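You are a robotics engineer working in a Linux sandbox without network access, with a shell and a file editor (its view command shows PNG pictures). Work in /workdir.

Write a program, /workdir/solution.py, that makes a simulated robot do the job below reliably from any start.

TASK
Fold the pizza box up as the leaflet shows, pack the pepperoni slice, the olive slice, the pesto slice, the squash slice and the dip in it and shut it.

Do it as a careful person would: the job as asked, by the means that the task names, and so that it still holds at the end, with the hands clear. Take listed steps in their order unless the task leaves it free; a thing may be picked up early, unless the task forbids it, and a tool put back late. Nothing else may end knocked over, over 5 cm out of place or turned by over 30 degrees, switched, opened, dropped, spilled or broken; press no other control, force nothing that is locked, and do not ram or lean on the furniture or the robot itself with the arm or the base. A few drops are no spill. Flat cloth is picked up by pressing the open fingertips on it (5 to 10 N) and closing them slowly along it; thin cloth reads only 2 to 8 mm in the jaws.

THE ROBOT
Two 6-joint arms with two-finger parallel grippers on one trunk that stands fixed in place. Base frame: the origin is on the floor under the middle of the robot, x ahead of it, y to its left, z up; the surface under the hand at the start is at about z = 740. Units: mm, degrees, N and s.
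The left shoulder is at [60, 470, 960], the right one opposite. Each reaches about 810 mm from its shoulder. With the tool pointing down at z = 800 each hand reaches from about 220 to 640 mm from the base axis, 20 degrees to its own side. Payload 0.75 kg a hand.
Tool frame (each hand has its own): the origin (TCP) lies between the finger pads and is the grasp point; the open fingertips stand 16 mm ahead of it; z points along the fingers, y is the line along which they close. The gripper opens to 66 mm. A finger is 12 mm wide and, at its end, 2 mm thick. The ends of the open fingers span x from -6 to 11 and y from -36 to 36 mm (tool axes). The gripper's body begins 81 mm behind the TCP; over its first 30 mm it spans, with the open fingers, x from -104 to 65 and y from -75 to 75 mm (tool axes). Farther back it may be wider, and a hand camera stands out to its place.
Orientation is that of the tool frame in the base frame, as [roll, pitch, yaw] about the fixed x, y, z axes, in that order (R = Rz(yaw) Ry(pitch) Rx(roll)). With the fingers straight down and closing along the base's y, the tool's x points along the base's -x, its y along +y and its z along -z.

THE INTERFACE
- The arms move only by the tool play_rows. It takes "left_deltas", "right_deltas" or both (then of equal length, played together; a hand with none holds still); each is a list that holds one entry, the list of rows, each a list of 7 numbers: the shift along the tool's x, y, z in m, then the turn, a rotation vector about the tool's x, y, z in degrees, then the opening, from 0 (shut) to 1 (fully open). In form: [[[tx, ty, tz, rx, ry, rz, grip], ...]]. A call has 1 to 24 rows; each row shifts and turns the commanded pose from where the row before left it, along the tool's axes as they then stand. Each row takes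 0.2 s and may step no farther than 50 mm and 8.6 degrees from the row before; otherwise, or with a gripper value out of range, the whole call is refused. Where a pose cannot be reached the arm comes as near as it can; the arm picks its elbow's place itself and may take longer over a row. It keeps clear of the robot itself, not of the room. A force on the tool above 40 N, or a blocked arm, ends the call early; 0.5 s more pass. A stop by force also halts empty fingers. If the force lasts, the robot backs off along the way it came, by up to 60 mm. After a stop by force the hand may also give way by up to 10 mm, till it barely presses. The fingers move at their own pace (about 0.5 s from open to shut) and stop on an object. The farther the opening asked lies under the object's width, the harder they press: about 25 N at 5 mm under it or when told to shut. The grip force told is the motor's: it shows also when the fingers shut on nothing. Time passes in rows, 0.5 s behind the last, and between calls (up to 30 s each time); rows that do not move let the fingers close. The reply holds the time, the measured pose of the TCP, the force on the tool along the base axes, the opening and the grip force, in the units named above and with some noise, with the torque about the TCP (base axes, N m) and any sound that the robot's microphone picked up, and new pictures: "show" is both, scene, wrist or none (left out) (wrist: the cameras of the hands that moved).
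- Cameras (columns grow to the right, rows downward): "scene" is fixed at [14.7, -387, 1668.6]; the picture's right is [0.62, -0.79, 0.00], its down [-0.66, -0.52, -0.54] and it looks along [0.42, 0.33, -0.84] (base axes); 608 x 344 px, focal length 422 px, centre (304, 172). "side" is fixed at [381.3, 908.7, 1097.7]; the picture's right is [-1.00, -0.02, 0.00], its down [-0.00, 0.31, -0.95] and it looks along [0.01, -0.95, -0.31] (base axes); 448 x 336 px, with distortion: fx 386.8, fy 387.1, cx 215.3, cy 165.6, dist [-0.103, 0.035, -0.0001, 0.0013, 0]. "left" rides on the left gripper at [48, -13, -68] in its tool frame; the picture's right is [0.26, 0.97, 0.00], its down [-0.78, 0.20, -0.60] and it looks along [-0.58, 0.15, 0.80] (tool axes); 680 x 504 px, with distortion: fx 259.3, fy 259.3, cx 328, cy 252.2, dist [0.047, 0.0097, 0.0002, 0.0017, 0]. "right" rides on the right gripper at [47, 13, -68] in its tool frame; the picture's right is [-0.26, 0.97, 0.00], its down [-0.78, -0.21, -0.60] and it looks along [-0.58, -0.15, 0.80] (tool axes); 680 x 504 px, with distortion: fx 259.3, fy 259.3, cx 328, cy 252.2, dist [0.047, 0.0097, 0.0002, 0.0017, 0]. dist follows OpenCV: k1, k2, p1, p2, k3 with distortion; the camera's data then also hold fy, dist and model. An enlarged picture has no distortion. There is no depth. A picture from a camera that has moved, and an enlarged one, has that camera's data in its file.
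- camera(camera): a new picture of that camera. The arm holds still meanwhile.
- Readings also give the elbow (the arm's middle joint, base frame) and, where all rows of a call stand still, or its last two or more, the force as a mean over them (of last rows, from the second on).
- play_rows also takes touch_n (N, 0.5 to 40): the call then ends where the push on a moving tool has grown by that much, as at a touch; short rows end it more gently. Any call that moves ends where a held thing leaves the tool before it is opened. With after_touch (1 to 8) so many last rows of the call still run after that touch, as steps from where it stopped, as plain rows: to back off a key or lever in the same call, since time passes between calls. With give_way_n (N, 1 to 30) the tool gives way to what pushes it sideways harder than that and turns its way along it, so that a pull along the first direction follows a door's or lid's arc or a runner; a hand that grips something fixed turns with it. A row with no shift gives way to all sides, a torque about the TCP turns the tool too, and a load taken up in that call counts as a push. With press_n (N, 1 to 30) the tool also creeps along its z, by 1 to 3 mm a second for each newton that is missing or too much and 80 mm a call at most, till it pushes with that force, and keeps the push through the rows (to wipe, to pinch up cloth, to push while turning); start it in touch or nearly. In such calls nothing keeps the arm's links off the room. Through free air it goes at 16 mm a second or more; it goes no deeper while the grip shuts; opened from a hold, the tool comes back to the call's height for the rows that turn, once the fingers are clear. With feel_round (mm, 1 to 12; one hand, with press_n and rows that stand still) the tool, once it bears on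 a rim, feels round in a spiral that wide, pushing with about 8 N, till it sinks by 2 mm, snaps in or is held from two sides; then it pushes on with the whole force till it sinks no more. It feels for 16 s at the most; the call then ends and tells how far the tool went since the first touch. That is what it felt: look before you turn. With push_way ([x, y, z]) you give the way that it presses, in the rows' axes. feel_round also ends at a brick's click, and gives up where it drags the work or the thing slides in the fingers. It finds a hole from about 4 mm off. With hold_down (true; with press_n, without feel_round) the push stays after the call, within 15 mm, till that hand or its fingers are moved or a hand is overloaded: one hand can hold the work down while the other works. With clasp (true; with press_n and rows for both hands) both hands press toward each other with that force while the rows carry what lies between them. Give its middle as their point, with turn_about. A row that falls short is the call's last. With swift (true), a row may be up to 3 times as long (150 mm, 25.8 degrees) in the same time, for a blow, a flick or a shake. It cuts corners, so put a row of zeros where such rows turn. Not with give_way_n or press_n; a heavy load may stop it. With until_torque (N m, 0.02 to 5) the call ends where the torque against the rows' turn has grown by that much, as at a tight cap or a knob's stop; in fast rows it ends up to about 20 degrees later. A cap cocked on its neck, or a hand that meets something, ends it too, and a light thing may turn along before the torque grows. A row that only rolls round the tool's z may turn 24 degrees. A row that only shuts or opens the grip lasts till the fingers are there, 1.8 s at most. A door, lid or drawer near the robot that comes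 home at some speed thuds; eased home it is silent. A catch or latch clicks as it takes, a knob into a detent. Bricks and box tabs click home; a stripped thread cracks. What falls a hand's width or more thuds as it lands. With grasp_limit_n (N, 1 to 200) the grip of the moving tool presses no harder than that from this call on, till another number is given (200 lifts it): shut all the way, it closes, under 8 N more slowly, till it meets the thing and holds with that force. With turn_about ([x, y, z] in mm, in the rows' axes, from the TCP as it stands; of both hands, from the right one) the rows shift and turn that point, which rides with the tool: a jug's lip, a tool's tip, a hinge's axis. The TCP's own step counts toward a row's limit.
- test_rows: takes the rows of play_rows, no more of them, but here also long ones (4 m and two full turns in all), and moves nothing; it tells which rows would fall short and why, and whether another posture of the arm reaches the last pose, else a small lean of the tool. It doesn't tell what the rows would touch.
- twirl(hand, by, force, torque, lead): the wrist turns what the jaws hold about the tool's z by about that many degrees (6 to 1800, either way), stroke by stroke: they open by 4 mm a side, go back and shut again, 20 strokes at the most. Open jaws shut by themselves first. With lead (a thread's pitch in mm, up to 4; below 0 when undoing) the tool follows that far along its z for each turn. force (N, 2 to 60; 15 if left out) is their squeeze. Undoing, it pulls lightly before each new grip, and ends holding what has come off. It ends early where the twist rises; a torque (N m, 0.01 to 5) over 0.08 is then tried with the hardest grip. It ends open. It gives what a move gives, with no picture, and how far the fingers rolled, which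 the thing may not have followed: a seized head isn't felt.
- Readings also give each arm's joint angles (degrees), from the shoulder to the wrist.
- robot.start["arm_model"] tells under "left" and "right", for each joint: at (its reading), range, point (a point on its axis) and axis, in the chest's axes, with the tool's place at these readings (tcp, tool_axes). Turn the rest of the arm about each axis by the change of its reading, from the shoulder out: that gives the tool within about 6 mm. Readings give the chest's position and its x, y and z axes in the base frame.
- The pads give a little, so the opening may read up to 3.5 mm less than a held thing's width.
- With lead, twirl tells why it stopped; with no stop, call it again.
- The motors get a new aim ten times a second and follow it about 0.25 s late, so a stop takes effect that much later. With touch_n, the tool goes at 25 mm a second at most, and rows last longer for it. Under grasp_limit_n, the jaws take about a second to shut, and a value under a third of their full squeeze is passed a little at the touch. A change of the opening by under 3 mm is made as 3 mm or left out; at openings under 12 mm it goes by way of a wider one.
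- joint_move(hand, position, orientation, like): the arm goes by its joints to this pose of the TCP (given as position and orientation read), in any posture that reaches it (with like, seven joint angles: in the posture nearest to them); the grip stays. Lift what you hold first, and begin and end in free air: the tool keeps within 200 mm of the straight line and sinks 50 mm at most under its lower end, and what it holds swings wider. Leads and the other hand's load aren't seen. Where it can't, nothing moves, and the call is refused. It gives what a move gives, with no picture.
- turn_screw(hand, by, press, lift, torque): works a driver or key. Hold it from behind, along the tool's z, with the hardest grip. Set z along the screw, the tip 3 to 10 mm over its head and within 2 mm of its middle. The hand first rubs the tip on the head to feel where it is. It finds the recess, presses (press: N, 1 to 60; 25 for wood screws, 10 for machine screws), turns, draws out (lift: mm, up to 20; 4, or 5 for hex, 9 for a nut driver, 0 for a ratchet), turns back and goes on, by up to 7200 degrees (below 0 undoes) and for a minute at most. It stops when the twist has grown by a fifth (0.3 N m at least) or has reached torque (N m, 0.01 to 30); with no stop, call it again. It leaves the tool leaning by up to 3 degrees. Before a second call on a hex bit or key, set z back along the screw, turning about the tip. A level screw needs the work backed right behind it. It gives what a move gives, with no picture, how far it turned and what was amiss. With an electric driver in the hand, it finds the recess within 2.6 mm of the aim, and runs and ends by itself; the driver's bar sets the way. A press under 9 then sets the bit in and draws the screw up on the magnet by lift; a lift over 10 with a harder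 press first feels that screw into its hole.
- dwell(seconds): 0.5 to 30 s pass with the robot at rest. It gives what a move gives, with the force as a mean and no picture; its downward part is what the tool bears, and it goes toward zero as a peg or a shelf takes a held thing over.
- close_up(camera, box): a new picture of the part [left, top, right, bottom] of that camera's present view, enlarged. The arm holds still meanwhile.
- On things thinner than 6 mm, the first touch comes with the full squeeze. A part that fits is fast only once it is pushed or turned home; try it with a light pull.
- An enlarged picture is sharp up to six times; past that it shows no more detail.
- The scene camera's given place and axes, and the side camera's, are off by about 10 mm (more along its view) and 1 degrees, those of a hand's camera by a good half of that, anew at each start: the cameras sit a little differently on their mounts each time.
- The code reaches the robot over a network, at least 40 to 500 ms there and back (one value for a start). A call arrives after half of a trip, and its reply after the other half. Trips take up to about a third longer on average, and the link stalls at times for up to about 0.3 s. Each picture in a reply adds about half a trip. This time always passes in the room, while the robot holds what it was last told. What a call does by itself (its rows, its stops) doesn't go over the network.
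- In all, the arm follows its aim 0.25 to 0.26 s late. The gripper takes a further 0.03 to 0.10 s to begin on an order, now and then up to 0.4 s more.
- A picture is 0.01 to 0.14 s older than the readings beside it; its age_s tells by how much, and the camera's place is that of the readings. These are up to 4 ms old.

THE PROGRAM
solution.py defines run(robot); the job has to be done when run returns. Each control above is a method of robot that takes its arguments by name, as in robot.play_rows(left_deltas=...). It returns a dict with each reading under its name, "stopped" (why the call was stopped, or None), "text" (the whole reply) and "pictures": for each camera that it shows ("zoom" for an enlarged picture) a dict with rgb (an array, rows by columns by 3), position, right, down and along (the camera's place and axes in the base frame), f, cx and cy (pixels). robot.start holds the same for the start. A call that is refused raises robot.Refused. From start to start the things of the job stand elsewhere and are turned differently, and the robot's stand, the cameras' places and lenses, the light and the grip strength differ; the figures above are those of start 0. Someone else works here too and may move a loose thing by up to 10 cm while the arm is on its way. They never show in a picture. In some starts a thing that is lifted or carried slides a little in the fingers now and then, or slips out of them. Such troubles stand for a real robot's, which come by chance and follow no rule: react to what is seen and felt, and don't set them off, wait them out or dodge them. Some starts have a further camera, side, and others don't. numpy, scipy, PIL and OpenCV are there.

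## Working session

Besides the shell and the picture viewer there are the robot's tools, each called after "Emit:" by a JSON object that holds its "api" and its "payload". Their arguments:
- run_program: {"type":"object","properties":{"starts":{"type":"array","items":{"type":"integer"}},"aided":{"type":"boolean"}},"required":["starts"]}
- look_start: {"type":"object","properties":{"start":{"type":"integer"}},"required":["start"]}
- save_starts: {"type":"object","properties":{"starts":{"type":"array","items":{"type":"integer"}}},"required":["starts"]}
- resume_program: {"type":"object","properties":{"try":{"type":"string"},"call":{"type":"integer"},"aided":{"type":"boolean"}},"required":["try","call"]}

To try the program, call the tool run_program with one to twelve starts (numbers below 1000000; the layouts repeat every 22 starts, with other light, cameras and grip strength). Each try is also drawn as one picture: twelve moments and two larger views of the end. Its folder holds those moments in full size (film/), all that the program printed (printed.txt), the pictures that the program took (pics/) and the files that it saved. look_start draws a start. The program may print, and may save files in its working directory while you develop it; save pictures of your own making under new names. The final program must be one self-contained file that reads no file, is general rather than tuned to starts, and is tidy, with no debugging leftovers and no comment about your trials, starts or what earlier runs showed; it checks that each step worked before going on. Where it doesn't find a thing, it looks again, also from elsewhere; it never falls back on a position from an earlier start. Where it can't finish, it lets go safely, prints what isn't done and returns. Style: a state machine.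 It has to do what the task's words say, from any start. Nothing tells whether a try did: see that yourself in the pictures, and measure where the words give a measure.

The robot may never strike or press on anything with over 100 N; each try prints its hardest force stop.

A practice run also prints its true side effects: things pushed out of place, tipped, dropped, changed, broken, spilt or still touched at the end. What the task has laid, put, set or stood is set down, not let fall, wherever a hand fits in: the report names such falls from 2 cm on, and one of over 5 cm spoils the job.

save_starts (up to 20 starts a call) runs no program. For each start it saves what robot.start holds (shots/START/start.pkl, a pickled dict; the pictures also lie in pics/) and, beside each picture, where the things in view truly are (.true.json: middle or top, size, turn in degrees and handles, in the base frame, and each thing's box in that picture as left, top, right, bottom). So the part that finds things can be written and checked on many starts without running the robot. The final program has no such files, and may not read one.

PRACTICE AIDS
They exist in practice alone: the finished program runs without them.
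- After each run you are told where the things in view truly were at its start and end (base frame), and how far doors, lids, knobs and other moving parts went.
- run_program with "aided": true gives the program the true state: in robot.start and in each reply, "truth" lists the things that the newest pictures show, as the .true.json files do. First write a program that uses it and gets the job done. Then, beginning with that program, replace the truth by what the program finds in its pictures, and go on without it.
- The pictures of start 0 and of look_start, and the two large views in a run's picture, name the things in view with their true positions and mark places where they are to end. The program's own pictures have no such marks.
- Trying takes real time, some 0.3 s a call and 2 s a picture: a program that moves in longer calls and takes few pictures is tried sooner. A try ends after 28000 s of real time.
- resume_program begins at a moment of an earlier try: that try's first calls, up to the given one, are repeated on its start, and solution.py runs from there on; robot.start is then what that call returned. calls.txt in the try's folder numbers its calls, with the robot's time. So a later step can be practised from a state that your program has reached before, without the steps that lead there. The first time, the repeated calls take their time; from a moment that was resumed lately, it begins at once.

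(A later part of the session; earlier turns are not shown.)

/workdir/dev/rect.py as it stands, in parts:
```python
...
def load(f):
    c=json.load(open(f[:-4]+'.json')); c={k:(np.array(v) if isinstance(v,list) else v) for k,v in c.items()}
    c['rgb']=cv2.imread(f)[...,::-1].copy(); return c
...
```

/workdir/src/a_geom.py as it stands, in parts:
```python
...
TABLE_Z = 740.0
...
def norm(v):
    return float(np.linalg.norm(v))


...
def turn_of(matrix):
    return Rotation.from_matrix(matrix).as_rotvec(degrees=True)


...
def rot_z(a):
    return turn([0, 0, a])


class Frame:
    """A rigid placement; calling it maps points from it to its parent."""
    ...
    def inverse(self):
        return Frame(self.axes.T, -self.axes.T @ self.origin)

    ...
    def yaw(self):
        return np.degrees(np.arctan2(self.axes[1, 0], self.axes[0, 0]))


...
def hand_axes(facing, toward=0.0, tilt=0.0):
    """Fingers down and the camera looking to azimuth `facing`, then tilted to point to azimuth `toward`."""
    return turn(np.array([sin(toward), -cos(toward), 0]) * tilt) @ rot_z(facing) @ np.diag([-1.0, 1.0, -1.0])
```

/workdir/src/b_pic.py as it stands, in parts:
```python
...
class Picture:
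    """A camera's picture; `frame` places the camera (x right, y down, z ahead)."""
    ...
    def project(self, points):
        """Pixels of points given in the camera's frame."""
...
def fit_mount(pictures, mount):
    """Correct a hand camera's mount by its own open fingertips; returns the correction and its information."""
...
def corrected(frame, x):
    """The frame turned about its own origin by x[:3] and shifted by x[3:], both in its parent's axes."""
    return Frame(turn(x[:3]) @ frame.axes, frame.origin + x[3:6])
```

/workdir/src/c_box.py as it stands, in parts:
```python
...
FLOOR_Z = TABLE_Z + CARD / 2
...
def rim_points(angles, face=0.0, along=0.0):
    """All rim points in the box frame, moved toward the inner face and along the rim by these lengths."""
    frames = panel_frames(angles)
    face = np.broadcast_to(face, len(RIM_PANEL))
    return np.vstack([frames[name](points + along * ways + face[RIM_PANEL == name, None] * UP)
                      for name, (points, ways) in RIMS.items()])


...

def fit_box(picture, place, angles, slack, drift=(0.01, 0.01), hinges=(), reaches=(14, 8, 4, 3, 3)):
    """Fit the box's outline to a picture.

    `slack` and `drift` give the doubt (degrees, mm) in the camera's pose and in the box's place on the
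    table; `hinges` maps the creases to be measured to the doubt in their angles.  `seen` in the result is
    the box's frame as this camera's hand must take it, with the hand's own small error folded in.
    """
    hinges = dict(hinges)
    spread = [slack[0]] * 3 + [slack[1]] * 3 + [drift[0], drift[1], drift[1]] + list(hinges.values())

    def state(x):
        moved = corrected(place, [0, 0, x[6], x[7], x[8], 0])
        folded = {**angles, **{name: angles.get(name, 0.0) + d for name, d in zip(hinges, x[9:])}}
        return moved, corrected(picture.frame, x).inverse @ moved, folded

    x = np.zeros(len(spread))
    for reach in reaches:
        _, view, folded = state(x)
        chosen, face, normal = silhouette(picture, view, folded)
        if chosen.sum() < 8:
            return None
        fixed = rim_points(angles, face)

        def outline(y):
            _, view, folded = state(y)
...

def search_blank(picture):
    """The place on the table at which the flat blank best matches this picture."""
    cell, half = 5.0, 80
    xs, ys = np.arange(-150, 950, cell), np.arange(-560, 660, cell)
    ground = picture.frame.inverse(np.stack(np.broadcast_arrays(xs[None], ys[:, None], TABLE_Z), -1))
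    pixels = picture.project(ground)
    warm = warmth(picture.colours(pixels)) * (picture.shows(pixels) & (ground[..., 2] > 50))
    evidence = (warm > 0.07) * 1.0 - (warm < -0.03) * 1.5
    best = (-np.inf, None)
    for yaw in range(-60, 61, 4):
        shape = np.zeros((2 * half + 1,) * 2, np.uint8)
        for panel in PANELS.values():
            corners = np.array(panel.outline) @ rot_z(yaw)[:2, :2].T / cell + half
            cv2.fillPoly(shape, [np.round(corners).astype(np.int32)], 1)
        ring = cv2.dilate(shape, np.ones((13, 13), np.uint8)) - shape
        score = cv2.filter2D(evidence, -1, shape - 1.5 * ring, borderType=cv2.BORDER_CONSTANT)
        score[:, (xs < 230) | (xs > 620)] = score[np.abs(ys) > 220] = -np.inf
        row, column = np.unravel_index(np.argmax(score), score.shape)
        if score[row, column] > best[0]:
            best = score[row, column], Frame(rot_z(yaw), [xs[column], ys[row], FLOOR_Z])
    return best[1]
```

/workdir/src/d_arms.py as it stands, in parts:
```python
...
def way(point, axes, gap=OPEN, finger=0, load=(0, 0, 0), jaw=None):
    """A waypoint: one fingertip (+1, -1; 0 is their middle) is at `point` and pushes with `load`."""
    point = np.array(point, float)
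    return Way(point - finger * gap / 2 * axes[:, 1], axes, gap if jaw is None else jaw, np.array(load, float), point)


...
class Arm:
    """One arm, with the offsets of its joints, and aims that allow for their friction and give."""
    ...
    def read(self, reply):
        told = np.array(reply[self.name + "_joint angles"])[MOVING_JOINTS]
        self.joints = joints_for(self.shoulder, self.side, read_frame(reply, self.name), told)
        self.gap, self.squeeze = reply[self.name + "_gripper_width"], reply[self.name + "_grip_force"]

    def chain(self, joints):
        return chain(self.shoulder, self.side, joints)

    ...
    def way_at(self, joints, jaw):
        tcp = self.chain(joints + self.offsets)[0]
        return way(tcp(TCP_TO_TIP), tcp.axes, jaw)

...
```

```bash
cd /workdir; ls runs; ls runs/* | tail -30; cat dev/t_cal.py dev/mont.py; cat dev/e6.py dev/e7.py; nproc; free -g
```

```text
003_start0
004_start0
005_start6
005_start8
006_start8
007_start8
008_start8
009_start8
010_start8
011_start8
012_start8
013_start8
014_start8
015_start8
016_start8
017_start14
017_start3
017_start8
018_start8
film
film.png
pics
printed.txt
solution.py

runs/017_start3:
calls.txt
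film
film.png
pics
printed.txt
solution.py

runs/017_start8:
calls.txt
film
film.png
pics
printed.txt
solution.py

runs/018_start8:
LOG.pkl
calls.txt
film
film.png
pics
printed.txt
solution.py
import pickle,sys,glob
exec(''.join(open(f'../src/{n}.py').read() for n in('a_geom','b_pic','c_box','d_arms','e_cal')))
np.set_printoptions(precision=2,suppress=True,linewidth=200)
d=glob.glob(f'../runs/{int(sys.argv[1]):03d}_*')[0]
LOG,V,M=pickle.load(open(d+'/LOG.pkl','rb'))
for h,w,s,q,se in LOG: print(h[0],'want',w.round(0),'err',q-w,'sense',se.round(0))
s=pickle.load(open(f'../shots/{d.split("start")[1]}/start.pkl','rb'))
A={h:Arm(h,s) for h in('left','right')}
Z={'left':[1.5,.9,-1,-4.8,1,-1.3],'right':[-.5,.2,0,.6,.6,1.7]}
box=Frame(rot_z(2.5),[355.4,48.7,FLOOR_Z])
for h,q,ax,o,I in V:
    c=A[h].chain(q+Z[h])[0]@corrected(Frame(M[h][0],M[h][1]),M[h][2][0]); m=box@Frame(ax,o)
    print(h,turn_of(c.axes@m.axes.T),c.origin-m.origin,np.sqrt(np.diag(np.linalg.inv(I)))[:6])
import sys,glob
from PIL import Image, ImageDraw
# usage: mont.py run cols width idx...
run=glob.glob(f'/workdir/runs/{int(sys.argv[1]):03d}_*')[0]; cols=int(sys.argv[2]); w=int(sys.argv[3])
fs=[]
for a in sys.argv[4:]:
    if '-' in a:
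        x,y=a.split('-'); 
        for i in range(int(x),int(y)+1): fs+=sorted(glob.glob(f'{run}/pics/{i:03d}_*.png'))
    elif a.isdigit(): fs+=sorted(glob.glob(f'{run}/pics/{int(a):03d}_*.png'))
    else: fs+=sorted(glob.glob(f'{run}/{a}'))
ims=[Image.open(f).convert('RGB') for f in fs]
ims=[im.resize((w,int(im.height*w/im.width)),Image.LANCZOS) for im in ims]
h=max(im.height for im in ims); rows=(len(ims)+cols-1)//cols
W=Image.new('RGB',(cols*w,rows*h))
for i,(im,f) in enumerate(zip(ims,fs)):
    ImageDraw.Draw(im).text((3,3),f.split('/')[-1][:-4],fill=(255,255,0)); W.paste(im,((i%cols)*w,(i//cols)*h))
W.save('/tmp/m.png'); print(W.size,len(ims))
def run(robot):
    b=Bot2(robot,Z8); L=b.H['left']
    b.go(left=(W(40,170,150),aim(0,0,-90),66))
    V=60
    A=lambda:b.truth['right side']['now']
    RR=lambda a:BOX[1]@Ry(a)@aim(0,0,-90)
    fo=lambda u,z,a,g,P=0:(W(u,V,z)-RR(a)[:,1]*g/2,RR(a),g,[0,0,-P])
    fi=lambda u,z,a,g,gc,P=0:(W(u,V,z)+RR(a)[:,1]*g/2,RR(a),gc,[0,0,-P])
    def st(tag):
        p,R=L.pose(); y=R[:,1]*L.width/2
        print(tag,'o',tob(p+y),'i',tob(p-y),L.width,L.sq,'A',A(),L.push(),b.truth['pizza box']['centre'][:2],flush=True)
    for P,ge in ((18,47),(24,46),(18,48)):
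        b.go(left=fo(146,20,5,66)); b.settle('left')
        b.go(left=[fo(146,-1,5,66),fo(146,-1,5,66,5),fo(140,-1,5,66,5)],step=6); st('touch')
        b.go(left=fo(140,-1,5,66,P)); st('press')
        b.go(left=[fo(140,max(-1,1+(66-19*k/7)*np.sin(np.radians(-(5-k*.8)))),5-k*.8,66-(66-ge)*k/7,P) for k in range(1,8)],hold=1); st('scan')
        b.sync()
        if L.sq>2:
            g=L.width; u=141.6-g
            for a in (-4,-8,-13,-20,-30):
                b.go(left=fi(u,1,a,g,ge,P),turn=3); st(a)
                if L.sq<1: break
            b.look('side',W(110,V,20),50)
        p,R=L.goal
        b.go(left=(p,R,66),hold=2); b.go(left=(p+[0,0,50],R,66)); print(b.ang()); b.sync()
        if A()>3: break
    pickle.dump(LOG,open('LOG.pkl','wb'))
def run(robot):
    b=Bot2(robot,Z8); L=b.H['left']; Rh=b.H['right']
    b.go(left=(W(40,170,150),aim(0,0,-90),66))
    V=60
    A=lambda:b.truth['right side']['now']
    RR=lambda a:BOX[1]@Ry(a)@aim(0,0,-90)
    fo=lambda u,z,a,g,P=0,H=0:(W(u,V,z)-RR(a)[:,1]*g/2,RR(a),g,BOX[1]@[-H,0,-P])
    fi=lambda u,z,a,g,gc,P=0:(W(u,V,z)+RR(a)[:,1]*g/2,RR(a),gc,[0,0,-P])
    def st(tag):
        p,R=L.pose(); y=R[:,1]*L.width/2
        print(tag,'o',tob(p+y),L.width,L.sq,'A',A(),L.push(),b.truth['pizza box']['centre'][:2],flush=True)
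    for P,ge in ((22,47),):
        b.go(left=fo(146,20,5,66)); b.settle('left')
        b.go(left=[fo(146,-1,5,66),fo(146,-1,5,66,5),fo(143,-1,5,66,5),fo(143,-1,5,66,P)]+[fo(140,max(-1,1+(66-19*k/7)*np.sin(np.radians(-(5-k*.8)))),5-k*.8,66-(66-ge)*k/7,P) for k in range(1,8)],hold=1,step=6); st('scan')
        g=L.width; u=141.6-g
        for a in (-15,-22,-26,-30,-34,-40):
            b.go(left=fi(u,1,a,g,ge-(3 if a<-20 else 0),P),turn=4); st(a)
            if L.sq<1: break
        p,R=L.goal
        b.go(left=(p,R,66),hold=2); b.go(left=(p+[0,0,50],R,66)); print(b.ang()); b.sync()
    RH=aim(70,35,70)
    b.go(left=fo(160,50,15,66),right=(W(0,-100,100),RH,66))
    b.go(left=fo(155,15,15,66),right=[(W(-25,20,25),RH,0)]); b.settle('left')
    b.go(right=[(W(-25,20,4),RH,0),(W(-25,20,4),RH,0,[0,0,-22])],step=8); b.sync()
    be=np.radians(67); d=np.array([np.cos(be),np.sin(be)])
    def tip(t,F=3.):
        t=np.radians(t); e=np.array([np.cos(t),np.sin(t)])
        if t<be: E=[91.3,0]+50.3*e; T=E-d*min((E[1]+1)/d[1],4+21*t/be)
        else: T=[91.3,0]+27*e+[1.,0]
        f=F*np.array([-e[1],e[0]])-e*max(0,1-t/be)*3
        return fo(T[0],T[1],15,66,-f[1],-f[0])
    for t in (25,45,60,75,90,100,110,120,135):
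        a0=A(); w=tip(a0); z=tob(w[0]+w[1][:,1]*33)[2]
        b.go(left=[fo(152,z,15,66,3*(z<1))],step=8)
        b.go(left=[fo(tob(w[0]+w[1][:,1]*33)[0]+2,z,15,66,3*(z<1))]+[tip(x) for x in np.linspace(a0,t,int((t-a0)/6)+2)],step=8); st(t)
        if t in (25,90,135): b.look('side',W(110,V,20),50)
        z=tob(L.goal[0]+L.goal[1][:,1]*33)[2]
        b.go(left=fo(152,z,15,66)); st('   back'); b.sync()
    robot.dwell(seconds=20); b.look('side',W(110,V,20),80); print(b.ang())
    pickle.dump(LOG,open('LOG.pkl','wb'))
2
               total        used        free      shared  buff/cache   available
Mem:               3           0           3           0           0           3
Swap:              0           0           0
```

View /workdir/start0/pics/000_scene.png

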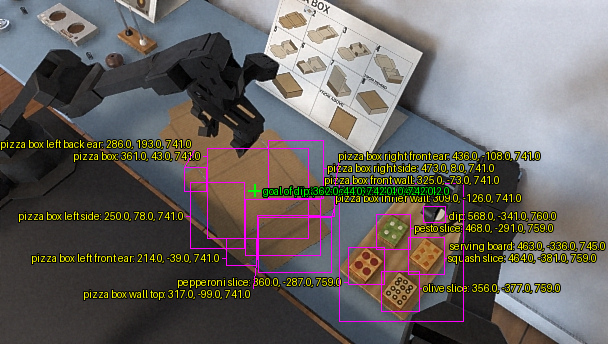

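```bash
cd /workdir; ls runs/003_start0/pics runs/004_start0/pics | head -60; cat runs/018_start8/calls.txt | head -50; cat runs/018_start8/printed.txt
```

```text
runs/003_start0/pics:
000_left.json
000_left.png
000_right.json
000_right.png
000_scene.json
000_scene.png
000_side.json
000_side.png
001_zoom.json
001_zoom.png
002_zoom.json
002_zoom.png
003_zoom.json
003_zoom.png
004_zoom.json
004_zoom.png
005_zoom.json
005_zoom.png
006_zoom.json
006_zoom.png
007_zoom.json
007_zoom.png
008_zoom.json
008_zoom.png
009_zoom.json
009_zoom.png

runs/004_start0/pics:
000_left.json
000_left.png
000_right.json
000_right.png
000_scene.json
000_scene.png
000_side.json
000_side.png
006_zoom.json
006_zoom.png
007_zoom.json
007_zoom.png
009_zoom.json
009_zoom.png
012_zoom.json
012_zoom.png
013_zoom.json
013_zoom.png
014_zoom.json
014_zoom.png
015_left.json
015_left.png
017_zoom.json
017_zoom.png
018_zoom.json
018_zoom.png
019_left.json
019_left.png
020_left.json
020_left.png
022_left.json
1 1.3 s joint_move
2 2.7 s joint_move
3 4.1 s play_rows
4 4.6 s camera
5 9.3 s play_rows
6 9.8 s camera
7 13.3 s play_rows
8 13.7 s camera
9 18.0 s play_rows
10 18.4 s camera
11 23.7 s play_rows
12 24.1 s camera
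13 27.8 s play_rows
14 28.2 s camera
15 32.5 s play_rows
16 35.7 s play_rows
17 36.1 s camera
18 40.8 s play_rows
19 41.1 s camera
20 44.8 s play_rows
21 45.1 s camera
22 49.5 s play_rows
23 49.8 s camera
24 55.1 s play_rows
25 55.5 s camera
26 59.2 s play_rows
27 59.6 s camera
28 64.0 s play_rows
1.3 [-0.1  2.2 -0.4  0.1 -0.  -0. ]
2.7 [-0.1 -0.   0.1 -0.1  0.2  0.3]
220 280; 166 222; 65 162; 98 121; 151 182; 133 175; 121 184; 117 301; 169 183; 76 128; 98 121; 147 279; 
box [352.   51.9 740.9] 2.9 rms 8.94
[ 1.5  0.   0.5 -4.9  0.5 -1. ] [ 0.5 -0.4 -0.1  3.2  0.2 -7.6] [ 0.5 -0.4 -0.1] [ 3.1  0.2 -7.7]
[-0.2  0.   0.   0.8  0.5  1.7] [ 0.3 -0.4 -0.2 -5.5  0.3 -5.7] [ 0.5  0.  -0.2] [-6.1  0.6 -5.9]
[1.57, 3.45, 1.07, 12.29, 7.68, 18.82]
```

```bash
cd /workdir; python3 dev/mont.py 3 2 700 1-4
```

```text
(1400, 1042) 4
```

View /tmp/m.png

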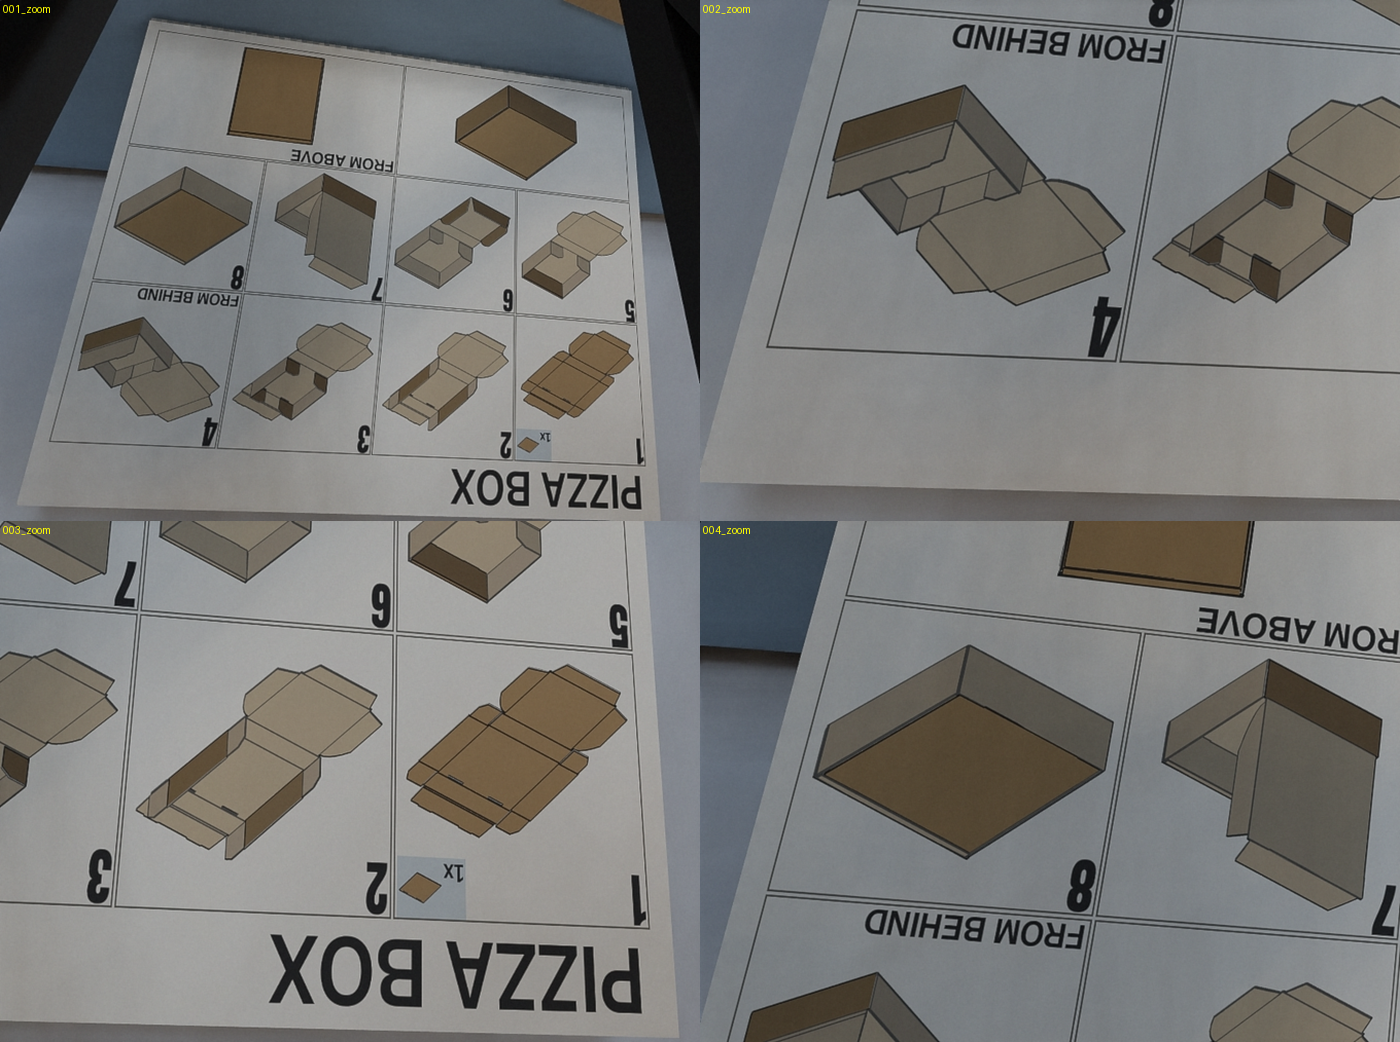

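```bash
cd /workdir/dev; ls ../runs/018_start8/pics | head -40 | tr '\n' ' '; cat > off.py <<'EOF'
import pickle,sys,glob,json,time
from PIL import Image
import os
exec(''.join(open(f'/workdir/src/{n}').read() for n in sorted(os.listdir('/workdir/src')) if n.endswith('.py') and n[0]<'z'))
np.set_printoptions(precision=1,suppress=True,linewidth=200)
def rundir(n,st=None): return glob.glob(f'/workdir/runs/{int(n):03d}_*'+(f'start{st}' if st is not None else ''))[0]
def picdata(f):
    d=json.load(open(f[:-4]+'.json')); d['rgb']=np.array(Image.open(f).convert('RGB')); return d
def start_of(n): return pickle.load(open(f'/workdir/shots/{n}/start.pkl','rb'))
def overlay(p,frame,angles={},col=(0,255,0),img=None):
    img=np.ascontiguousarray(p.rgb.clip(0,255).astype(np.uint8)) if img is None else img
    pts=p.frame.inverse(frame(rim_points(angles)))
    for (x,y),z in zip(p.project(pts),pts[:,2]):
        if z>15 and abs(x)<2000 and abs(y)<2000: cv2.circle(img,(int(round(x)),int(round(y))),1,col,-1)
    return img
def sheet(ims,cols,w,fn='/tmp/m.png'):
    ims=[cv2.resize(im,(w,int(im.shape[0]*w/im.shape[1])),interpolation=cv2.INTER_AREA) for im in ims]
    h=max(i.shape[0] for i in ims); rows=(len(ims)+cols-1)//cols; W=np.zeros((rows*h,cols*w,3),np.uint8)
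    for k,i in enumerate(ims): W[k//cols*h:k//cols*h+i.shape[0],k%cols*w:k%cols*w+w]=i
    Image.fromarray(W).save(fn)
EOF
cat > t2.py <<'EOF'
exec(open('off.py').read())
d=rundir(18); LOG,V,M=pickle.load(open(d+'/LOG.pkl','rb'))
s=start_of(8); A={h:Arm(h,s) for h in('left','right')}
fs=[f for f in sorted(glob.glob(d+'/pics/*.png')) if '000_' not in f]
Z={'left':[1.5,.9,-1,-4.8,1,-1.3],'right':[-.5,.2,0,.6,.6,1.7]}
box=Frame(rot_z(2.5),[355.4,48.7,FLOOR_Z]); ims=[]
for f,(h,q,ax,o,I) in zip(fs,V):
    p=Picture(picdata(f),A[h].chain(q)[0]@A[h].mount)
    t=time.time(); pl=search_blank(p); F=fit_box(p,pl,{},(4,20),reaches=(30,20,12,8,4,3,3))
    c=A[h].chain(q+Z[h])[0]@corrected(Frame(M[h][0],M[h][1]),M[h][2][0]); m=box@F.seen.inverse@p.frame
    print(h,pl.origin,pl.yaw.round(),len(F.agree),len(F.expected),turn_of(c.axes@m.axes.T),c.origin-m.origin,'%.1f'%(time.time()-t))
    im=overlay(p,F.seen); p.frame=c; ims.append(overlay(p,box,col=(255,0,0),img=im))
sheet(ims,4,450)
EOF
python3 t2.py
```

```text
000_left.json 000_left.png 000_right.json 000_right.png 000_scene.json 000_scene.png 000_side.json 000_side.png 004_left.json 004_left.png 007_left.json 007_left.png 009_left.json 009_left.png 012_left.json 012_left.png 015_left.json 015_left.png 017_left.json 017_left.png 021_right.json 021_right.png 024_right.json 024_right.png 026_right.json 026_right.png 029_right.json 029_right.png 032_right.json 032_right.png 034_right.json 034_right.png left [320.   25.  740.9] 4.0 220 280 [-0.1 -0.   0.2] [-0.4  1.1  0.3] 0.2
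left [385.  -35.  740.9] 8.0 161 223 [ 0.2 -0.   0.3] [-0.5 -1.8  1.6] 0.2
left [350.   35.  740.9] 8.0 122 192 [0.1 0.3 0.2] [ 1.3 -0.7  0.5] 0.2
left [350.   25.  740.9] 8.0 98 121 [-0.4  0.3  0.1] [ 0.8  2.5 -0.2] 0.2
left [355.   50.  740.9] 8.0 151 182 [ 0.  -0.2  0.4] [-0.7 -2.7  0.3] 0.2
left [365.  -45.  740.9] -4.0 57 217 [ 7.2  3.6 -8.1] [  40.4 -124.7    9.6] 0.2
right [350.   60.  740.9] 4.0 122 183 [-0.6 -2.4  0.8] [-15.    3.2  -8.5] 0.2
right [345.   10.  740.9] 4.0 203 316 [-0.2 -0.1  0.4] [ 0.2  2.1 -0.3] 0.2
right [340.   50.  740.9] 4.0 170 183 [-0.1 -0.3  0.3] [-0.9  1.5 -1.1] 0.2
right [325.   30.  740.9] 48.0 9 119 [ 5.1  3.4 42.3] [ 25.  -19.2   3.6] 0.2
right [315.   30.  740.9] 48.0 16 116 [-0.7  3.7 48.8] [ 159.4 -146.8   23.8] 0.2
right [350.   70.  740.9] 24.0 35 319 [-1.8  4.1 19.2] [103.   40.4  19.3] 0.2
```

View /tmp/m.png

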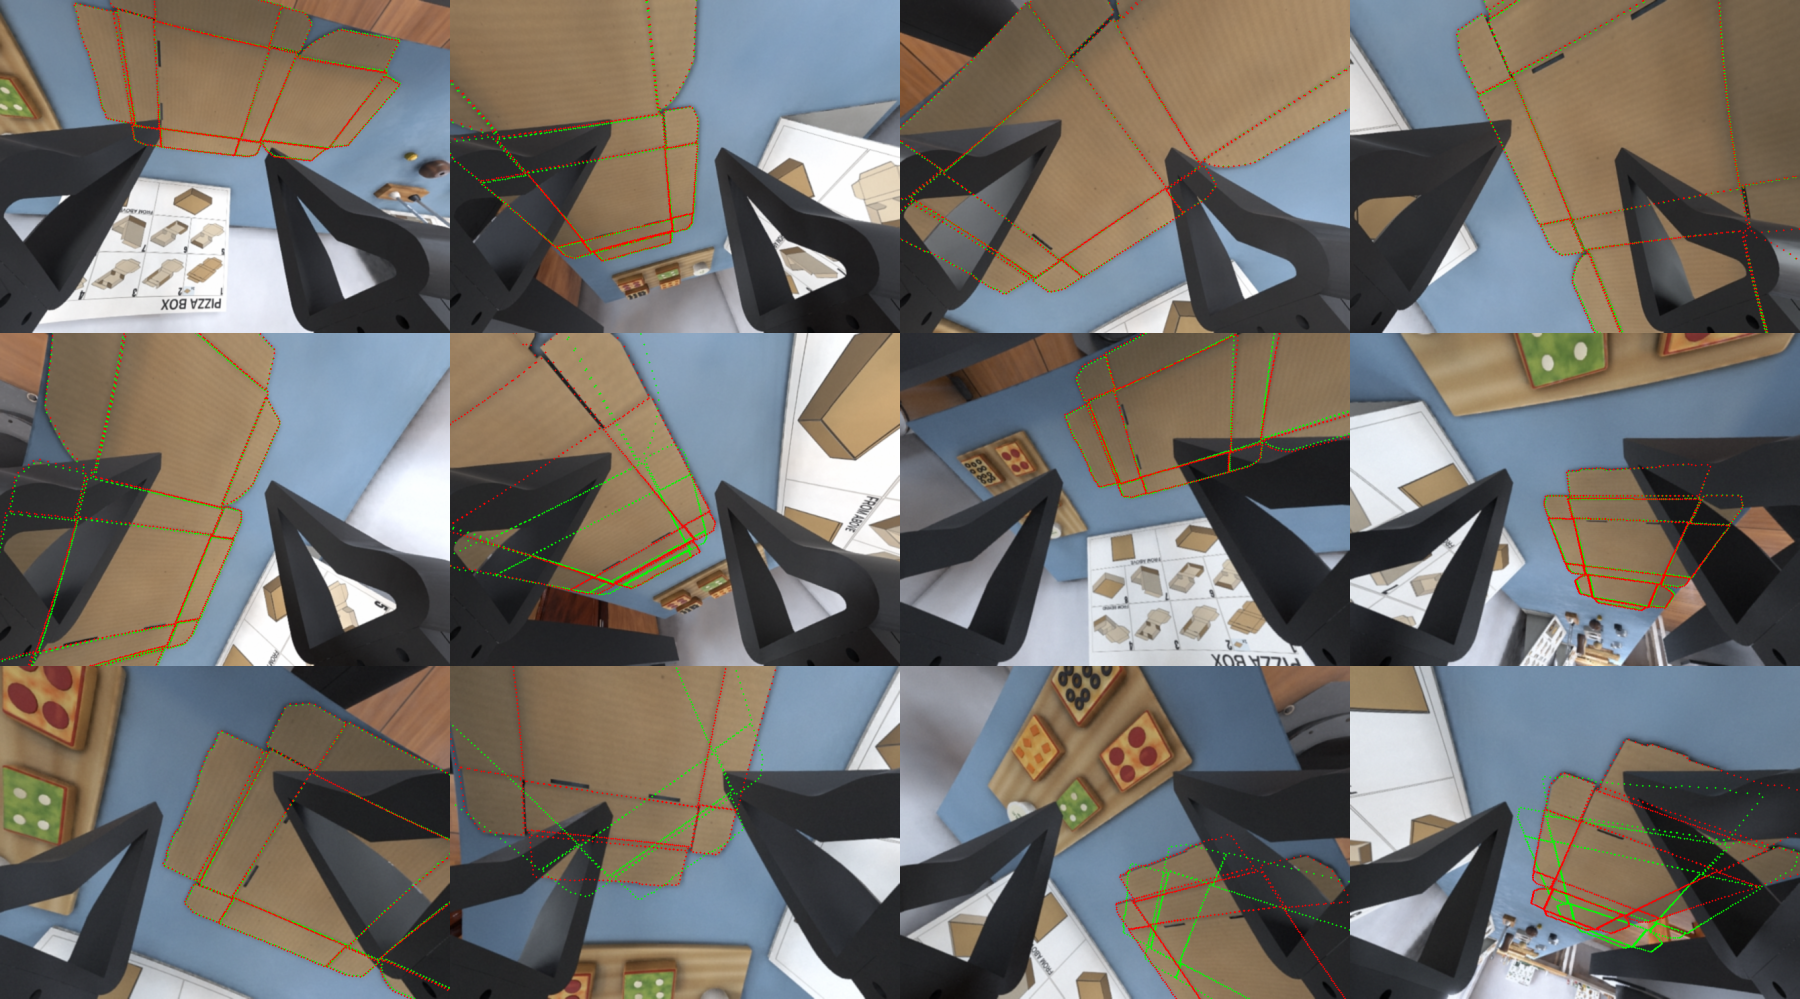

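```bash
cd /workdir/src; python3 - <<'EOF'
s=open('c_box.py').read()
s=s.replace('''def fit_box(picture, place, angles, slack, drift=(0.01, 0.01), hinges=(), reaches=(14, 8, 4, 3, 3)):''',
'''def fit_box(picture, place, angles, slack, drift=(0.01, 0.01), hinges=(), reaches=(14, 8, 4, 3, 3), guess=()):''')
s=s.replace('''    x = np.zeros(len(spread))
    for reach''','''    x = np.concatenate([guess, np.zeros(len(spread) - len(guess))])
    for reach''')
s=s.replace('''def search_blank(picture):''','''def best_fit(fits):
    return max(filter(None, fits), key=lambda s: len(s.agree) - 0.3 * len(s.expected), default=None)


def search_blank(picture):''')
open('c_box.py','w').write(s)
EOF
cat > e_cal.py <<'EOF'
# ------------------------------------------------------------- calibration

# Left-hand views of the blank: x, y, height, facing, tilted toward, tilt.  The right hand's are mirrored.
SURVEY = ((290, 40, 290, 0, 0, 0), (330, 130, 110, -45, 150, 15), (420, 230, 130, -100, -30, 15),
          (320, 250, 140, -70, 60, 25), (480, 130, 100, -125, -50, 20), (400, 30, 120, 60, -80, 25))
PARKED = (330, 330, 200, -20, 0, 0)


def station(arm, x, y, height, facing, toward, tilt):
    mirror = -arm.side
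    return way([x, mirror * y, TABLE_Z + height], hand_axes(mirror * facing, mirror * toward, tilt))


class Survey:
    """Views of the flat blank, which give the joints' offsets, the cameras' mounts and the blank's place."""

    def __init__(self, arms):
        self.arms, self.views, self.place = arms, [], None
        self.given = {arm: arm.mount for arm in arms}
        self.mounts = {arm: (np.zeros(6), np.diag(1 / np.square([0.5] * 3 + [5.0] * 3))) for arm in arms}

    def add(self, arm, joints, picture):
        self.place = self.place or search_blank(picture)
        self.views.append([arm, joints, picture, None])
        self.mounts[arm] = fit_mount([p for a, _, p, _ in self.views if a is arm], self.given[arm])
        self.match(self.views[-1], 4.0)
        self.solve()

    def match(self, view, doubt):
        arm, joints, picture, _ = view
        picture.frame = arm.chain(joints + arm.offsets)[0] @ arm.mount
        guesses = np.vstack([np.zeros(3), np.eye(3) * doubt, -np.eye(3) * doubt])
        fit = best_fit(fit_box(picture, self.place, {}, (4, 15), reaches=(30, 20, 12, 8, 4, 3, 3), guess=guess)
                       for guess in guesses)
        if fit and len(fit.agree) > max(40, len(fit.expected) / 2):
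            noise = np.linalg.inv(fit.information)[:6, :6] + np.diag(np.square([0.12] * 3 + [0.6] * 3))
            view[3] = fit.seen.inverse @ picture.frame, np.linalg.cholesky(np.linalg.inv(noise)).T

    def solve(self):
        """Returns the misfit of each view, in units of its own noise."""
        def unpack(x):
            return ({arm: x[3 + 12 * k:15 + 12 * k] for k, arm in enumerate(self.arms)},
                    corrected(self.place, [0, 0, *x[:3], 0]))

        def misfits(x):
            own, box = unpack(x)
            for arm, joints, _, fit in self.views:
                if fit:
                    camera = arm.chain(joints + own[arm][:6])[0] @ corrected(self.given[arm], own[arm][6:])
                    found = box @ fit[0]
                    yield fit[1] @ np.concatenate([turn_of(camera.axes @ found.axes.T), camera.origin - found.origin])

        def residual(x):
            terms = [x[:3] / [10, 50, 50], *misfits(x)]
            for arm, y in unpack(x)[0].items():
                terms += [y[:6] / 2.5, np.linalg.cholesky(self.mounts[arm][1]).T @ (y[6:] - self.mounts[arm][0])]
            return np.concatenate(terms)

        x = least_squares(residual, np.zeros(3 + 12 * len(self.arms)), loss="cauchy", f_scale=3.0, max_nfev=20).x
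        errors = [norm(r) / np.sqrt(6) for r in misfits(x)]
        own, self.place = unpack(x)
        for arm, y in own.items():
            arm.offsets, arm.mount = y[:6], corrected(self.given[arm], y[6:])
            arm.goal = arm.way_at(arm.wanted, arm.goal.jaw)
        return errors

    def finish(self):
        for view in self.views:
            self.match(view, 1.0)
        return self.solve()


EOF
cd ../dev; cat > t3.py <<'EOF'
exec(open('off.py').read())
d=rundir(18); LOG,V,M=pickle.load(open(d+'/LOG.pkl','rb'))
s=start_of(8)
fs=[f for f in sorted(glob.glob(d+'/pics/*.png')) if '000_' not in f]
rng=np.random.default_rng(1); order=[0,2,1,4,5,3]
Z={'left':np.array([1.5,.9,-1,-4.8,1,-1.3]),'right':np.array([-.5,.2,0,.6,.6,1.7])}
for trial in range(6):
    A={h:Arm(h,s) for h in('left','right')}; S=Survey(list(A.values())); t=time.time()
    dz={h:(Z[h]-rng.normal(0,1,6)*[1.5,1.2,1.2,3,2.5,2.5])*(trial>0) for h in A}
    for i in order+[6+k for k in order]:
        h,q=V[i][:2]; q=q+dz[h]; a=A[h]
        S.add(a,q,Picture(picdata(fs[i]),a.chain(q+a.offsets)[0]@a.mount))
    e0=S.solve(); e=S.finish()
    print(len(e0),np.array(e),S.place.origin[:2],S.place.yaw.round(1),[a.offsets+dz[h] for h,a in A.items()],'%.0fs'%(time.time()-t))
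EOF
python3 t3.py
```

```text
12 [4.  1.9 1.3 3.3 2.3 1.1 2.8 1.9 1.1 1.2 1.9 2.6] [352.8  47.8] 3.0 [array([ 1.6, -0.5, -0. , -4.6,  1.3, -1.2]), array([-0.5,  0. , -0.4,  0.8,  1.4,  1.6])] 17s
12 [3.7 1.7 0.8 2.4 1.5 1.2 2.7 1.7 1.1 1.3 1.7 2.2] [353.   45.2] 2.5 [array([ 1.9, -0. , -0.7, -4.8,  1.5, -1.1]), array([-0.7, -0.5,  0.5,  0.8,  0.9,  1.8])] 16s
7 [ 2.3  0.9  1.4  1.2  1.7  1.  37.5] [308.5  19.9] -4.0 [array([ 7.6,  0.1, -0.8, -4.7,  1.6, -2.1]), array([-4.8,  1.8,  1.1, -5. , -0.9,  0.6])] 14s
12 [1.2 0.6 0.7 1.  1.3 1.  1.8 0.6 0.7 0.6 0.4 1.5] [355.   48.1] 2.3 [array([ 1.6,  0.7, -0.9, -4.8,  1.1, -1.7]), array([-0.8, -0.1,  0.4,  1. ,  0.6,  1.8])] 15s
12 [2.5 0.9 0.9 1.4 1.5 1.  2.1 1.3 1.  0.8 1.4 1.2] [355.1  48. ] 2.6 [array([ 1.6,  0.2, -0.8, -4.8,  1.4, -1.5]), array([-0.7,  0.1, -0.4,  0.8,  1.3,  1.7])] 16s
12 [1.2 0.8 0.9 0.9 1.2 1.1 2.3 1.  1.2 1.3 1.4 1.5] [348.2  45.1] 1.9 [array([ 2.4,  0.5, -0.5, -4.7,  0.9, -0.7]), array([-0.4, -1.4,  2.6,  1.1, -0.3,  2.5])] 15s
```

```bash
cd /workdir/src; python3 - <<'EOF'
s=open('e_cal.py').read()
i=s.index('class Survey')
s=s[:i]+'''class Survey:
    """Views of the flat blank, which give the joints' offsets, the cameras' mounts and the blank's place."""

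    def __init__(self, arms, place):
        self.arms, self.views, self.rough, self.place = arms, [], place, place
        self.given = {arm: arm.mount for arm in arms}
        self.mounts = {arm: (np.zeros(6), np.diag(1 / np.square([0.5] * 3 + [5.0] * 3))) for arm in arms}
        self.x = np.zeros(3 + 12 * len(arms))

    def add(self, arm, joints, picture):
        self.views.append([arm, joints, picture, None])
        self.mounts[arm] = fit_mount([p for a, _, p, _ in self.views if a is arm], self.given[arm])
        self.match(self.views[-1], 4.0)
        self.solve()

    def match(self, view, doubt):
        arm, joints, picture, _ = view
        picture.frame = arm.chain(joints + arm.offsets)[0] @ arm.mount
        starts = [(self.place, guess) for guess in np.vstack([np.zeros(3), np.eye(3) * doubt, -np.eye(3) * doubt])]
        fit = best_fit(fit_box(picture, place, {}, (4, 15), reaches=(30, 20, 12, 8, 4, 3, 3), guess=guess)
                       for place, guess in starts + [(search_blank(picture), ())])
        view[3] = None
        if fit and len(fit.agree) > max(40, len(fit.expected) / 2):
            noise = np.linalg.inv(fit.information)[:6, :6] + np.diag(np.square([0.12] * 3 + [0.6] * 3))
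            view[3] = fit.seen.inverse @ picture.frame, np.linalg.cholesky(np.linalg.inv(noise)).T

    def unpack(self, x):
        own = {arm: x[3 + 12 * k:15 + 12 * k] for k, arm in enumerate(self.arms)}
        return own, corrected(self.rough, [0, 0, *x[:3], 0])

    def misfits(self, x):
        """How far each view lies from the model, in units of its own noise."""
        own, place = self.unpack(x)
        rows = []
        for arm, joints, _, (in_box, weight) in (view for view in self.views if view[3]):
            camera = arm.chain(joints + own[arm][:6])[0] @ corrected(self.given[arm], own[arm][6:])
            found = place @ in_box
            rows.append(weight @ np.concatenate([turn_of(camera.axes @ found.axes.T), camera.origin - found.origin]))
        return np.reshape(rows, (-1, 6))

    def solve(self):
        def residual(x, trust):
            terms = [x[:3] / [3, 20, 20], (self.misfits(x) * trust[:, None]).ravel()]
            for arm, y in self.unpack(x)[0].items():
                terms += [y[:6] / 2.5, np.linalg.cholesky(self.mounts[arm][1]).T @ (y[6:] - self.mounts[arm][0])]
            return np.concatenate(terms)

        for tolerance in (30, 6, 2, 2):
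            trust = 1 / np.sqrt(1 + np.mean(self.misfits(self.x)**2, 1) / tolerance**2)
            self.x = least_squares(residual, self.x, args=(trust,), method="lm", max_nfev=80).x
        own, self.place = self.unpack(self.x)
        for arm, y in own.items():
            arm.offsets, arm.mount = y[:6], corrected(self.given[arm], y[6:])
            arm.goal = arm.way_at(arm.wanted, arm.goal.jaw)

    def finish(self):
        """Match all views anew; returns how many of each arm's views agree with the result."""
        for view in self.views:
            self.match(view, 1.0)
        self.solve()
        good = np.mean(self.misfits(self.x)**2, 1) < 6
        owners = [view[0] for view in self.views if view[3]]
        return {arm: sum(ok for ok, owner in zip(good, owners) if owner is arm) for arm in self.arms}


'''
open('e_cal.py','w').write(s)
EOF
cd ../dev; python3 - <<'EOF'
s=open('t3.py').read()
s=s.replace("S=Survey(list(A.values()))","sp=Picture(s['pictures']['scene']); S=Survey(list(A.values()),fit_box(sp,search_blank(sp),{},(.01,.01),(3,10)).place)")
s=s.replace("e0=S.solve(); e=S.finish()","e0=S.misfits(S.x); S.finish(); e=np.sqrt(np.mean(S.misfits(S.x)**2,1))").replace('range(6)','range(8)')
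open('t3.py','w').write(s)
EOF
python3 t3.py
```

```text
12 [0.8 0.8 0.8 0.7 1.1 1.  2.3 0.4 0.6 0.5 0.4 1.4] [352.7  50.2] 2.5 [array([ 1.6,  0.3, -0.1, -4.8,  0.6, -1.4]), array([-0.4, -0.1,  0.3,  1. ,  0.6,  1.9])] 21s
12 [0.8 0.8 0.7 0.7 1.1 1.  1.8 0.4 0.6 0.4 0.4 1.4] [352.6  50. ] 2.5 [array([ 1.6,  0.4, -0.1, -4.8,  0.6, -1.4]), array([-0.4, -0.2,  0.4,  1. ,  0.6,  1.9])] 20s
12 [0.8 0.8 0.7 0.8 1.1 1.  2.2 0.4 0.6 0.4 0.4 1.4] [352.9  50. ] 2.5 [array([ 1.6,  0.4, -0.1, -4.8,  0.7, -1.4]), array([-0.5, -0.1,  0.3,  1. ,  0.6,  1.9])] 19s
12 [0.8 0.8 0.7 0.7 1.1 1.  1.9 0.4 0.6 0.4 0.4 1.4] [352.8  50. ] 2.5 [array([ 1.6,  0.4, -0.1, -4.8,  0.7, -1.4]), array([-0.5, -0.1,  0.3,  1. ,  0.6,  1.9])] 19s
12 [0.8 0.8 0.7 0.7 1.  1.  2.2 0.4 0.6 0.5 0.4 1.3] [353.   50.2] 2.5 [array([ 1.6,  0.4, -0.1, -4.8,  0.6, -1.4]), array([-0.5, -0.1,  0.2,  1. ,  0.7,  1.9])] 20s
12 [0.8 0.9 0.8 0.7 1.  1.  2.2 0.4 0.6 0.4 0.4 1.4] [352.6  49.9] 2.5 [array([ 1.7,  0.4, -0.1, -4.8,  0.6, -1.4]), array([-0.4, -0.2,  0.4,  1. ,  0.6,  1.9])] 20s
12 [0.8 0.9 0.7 0.7 1.1 1.  2.3 0.4 0.6 0.5 0.4 1.3] [352.8  50.2] 2.5 [array([ 1.6,  0.3, -0.1, -4.8,  0.6, -1.4]), array([-0.4, -0.1,  0.2,  1. ,  0.7,  1.9])] 20s
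12 [0.8 0.9 0.7 0.7 1.  1.  1.7 0.4 0.6 0.4 0.4 1.4] [352.6  50. ] 2.5 [array([ 1.6,  0.4, -0.1, -4.8,  0.6, -1.4]), array([-0.4, -0.2,  0.4,  1. ,  0.6,  1.9])] 19s
```

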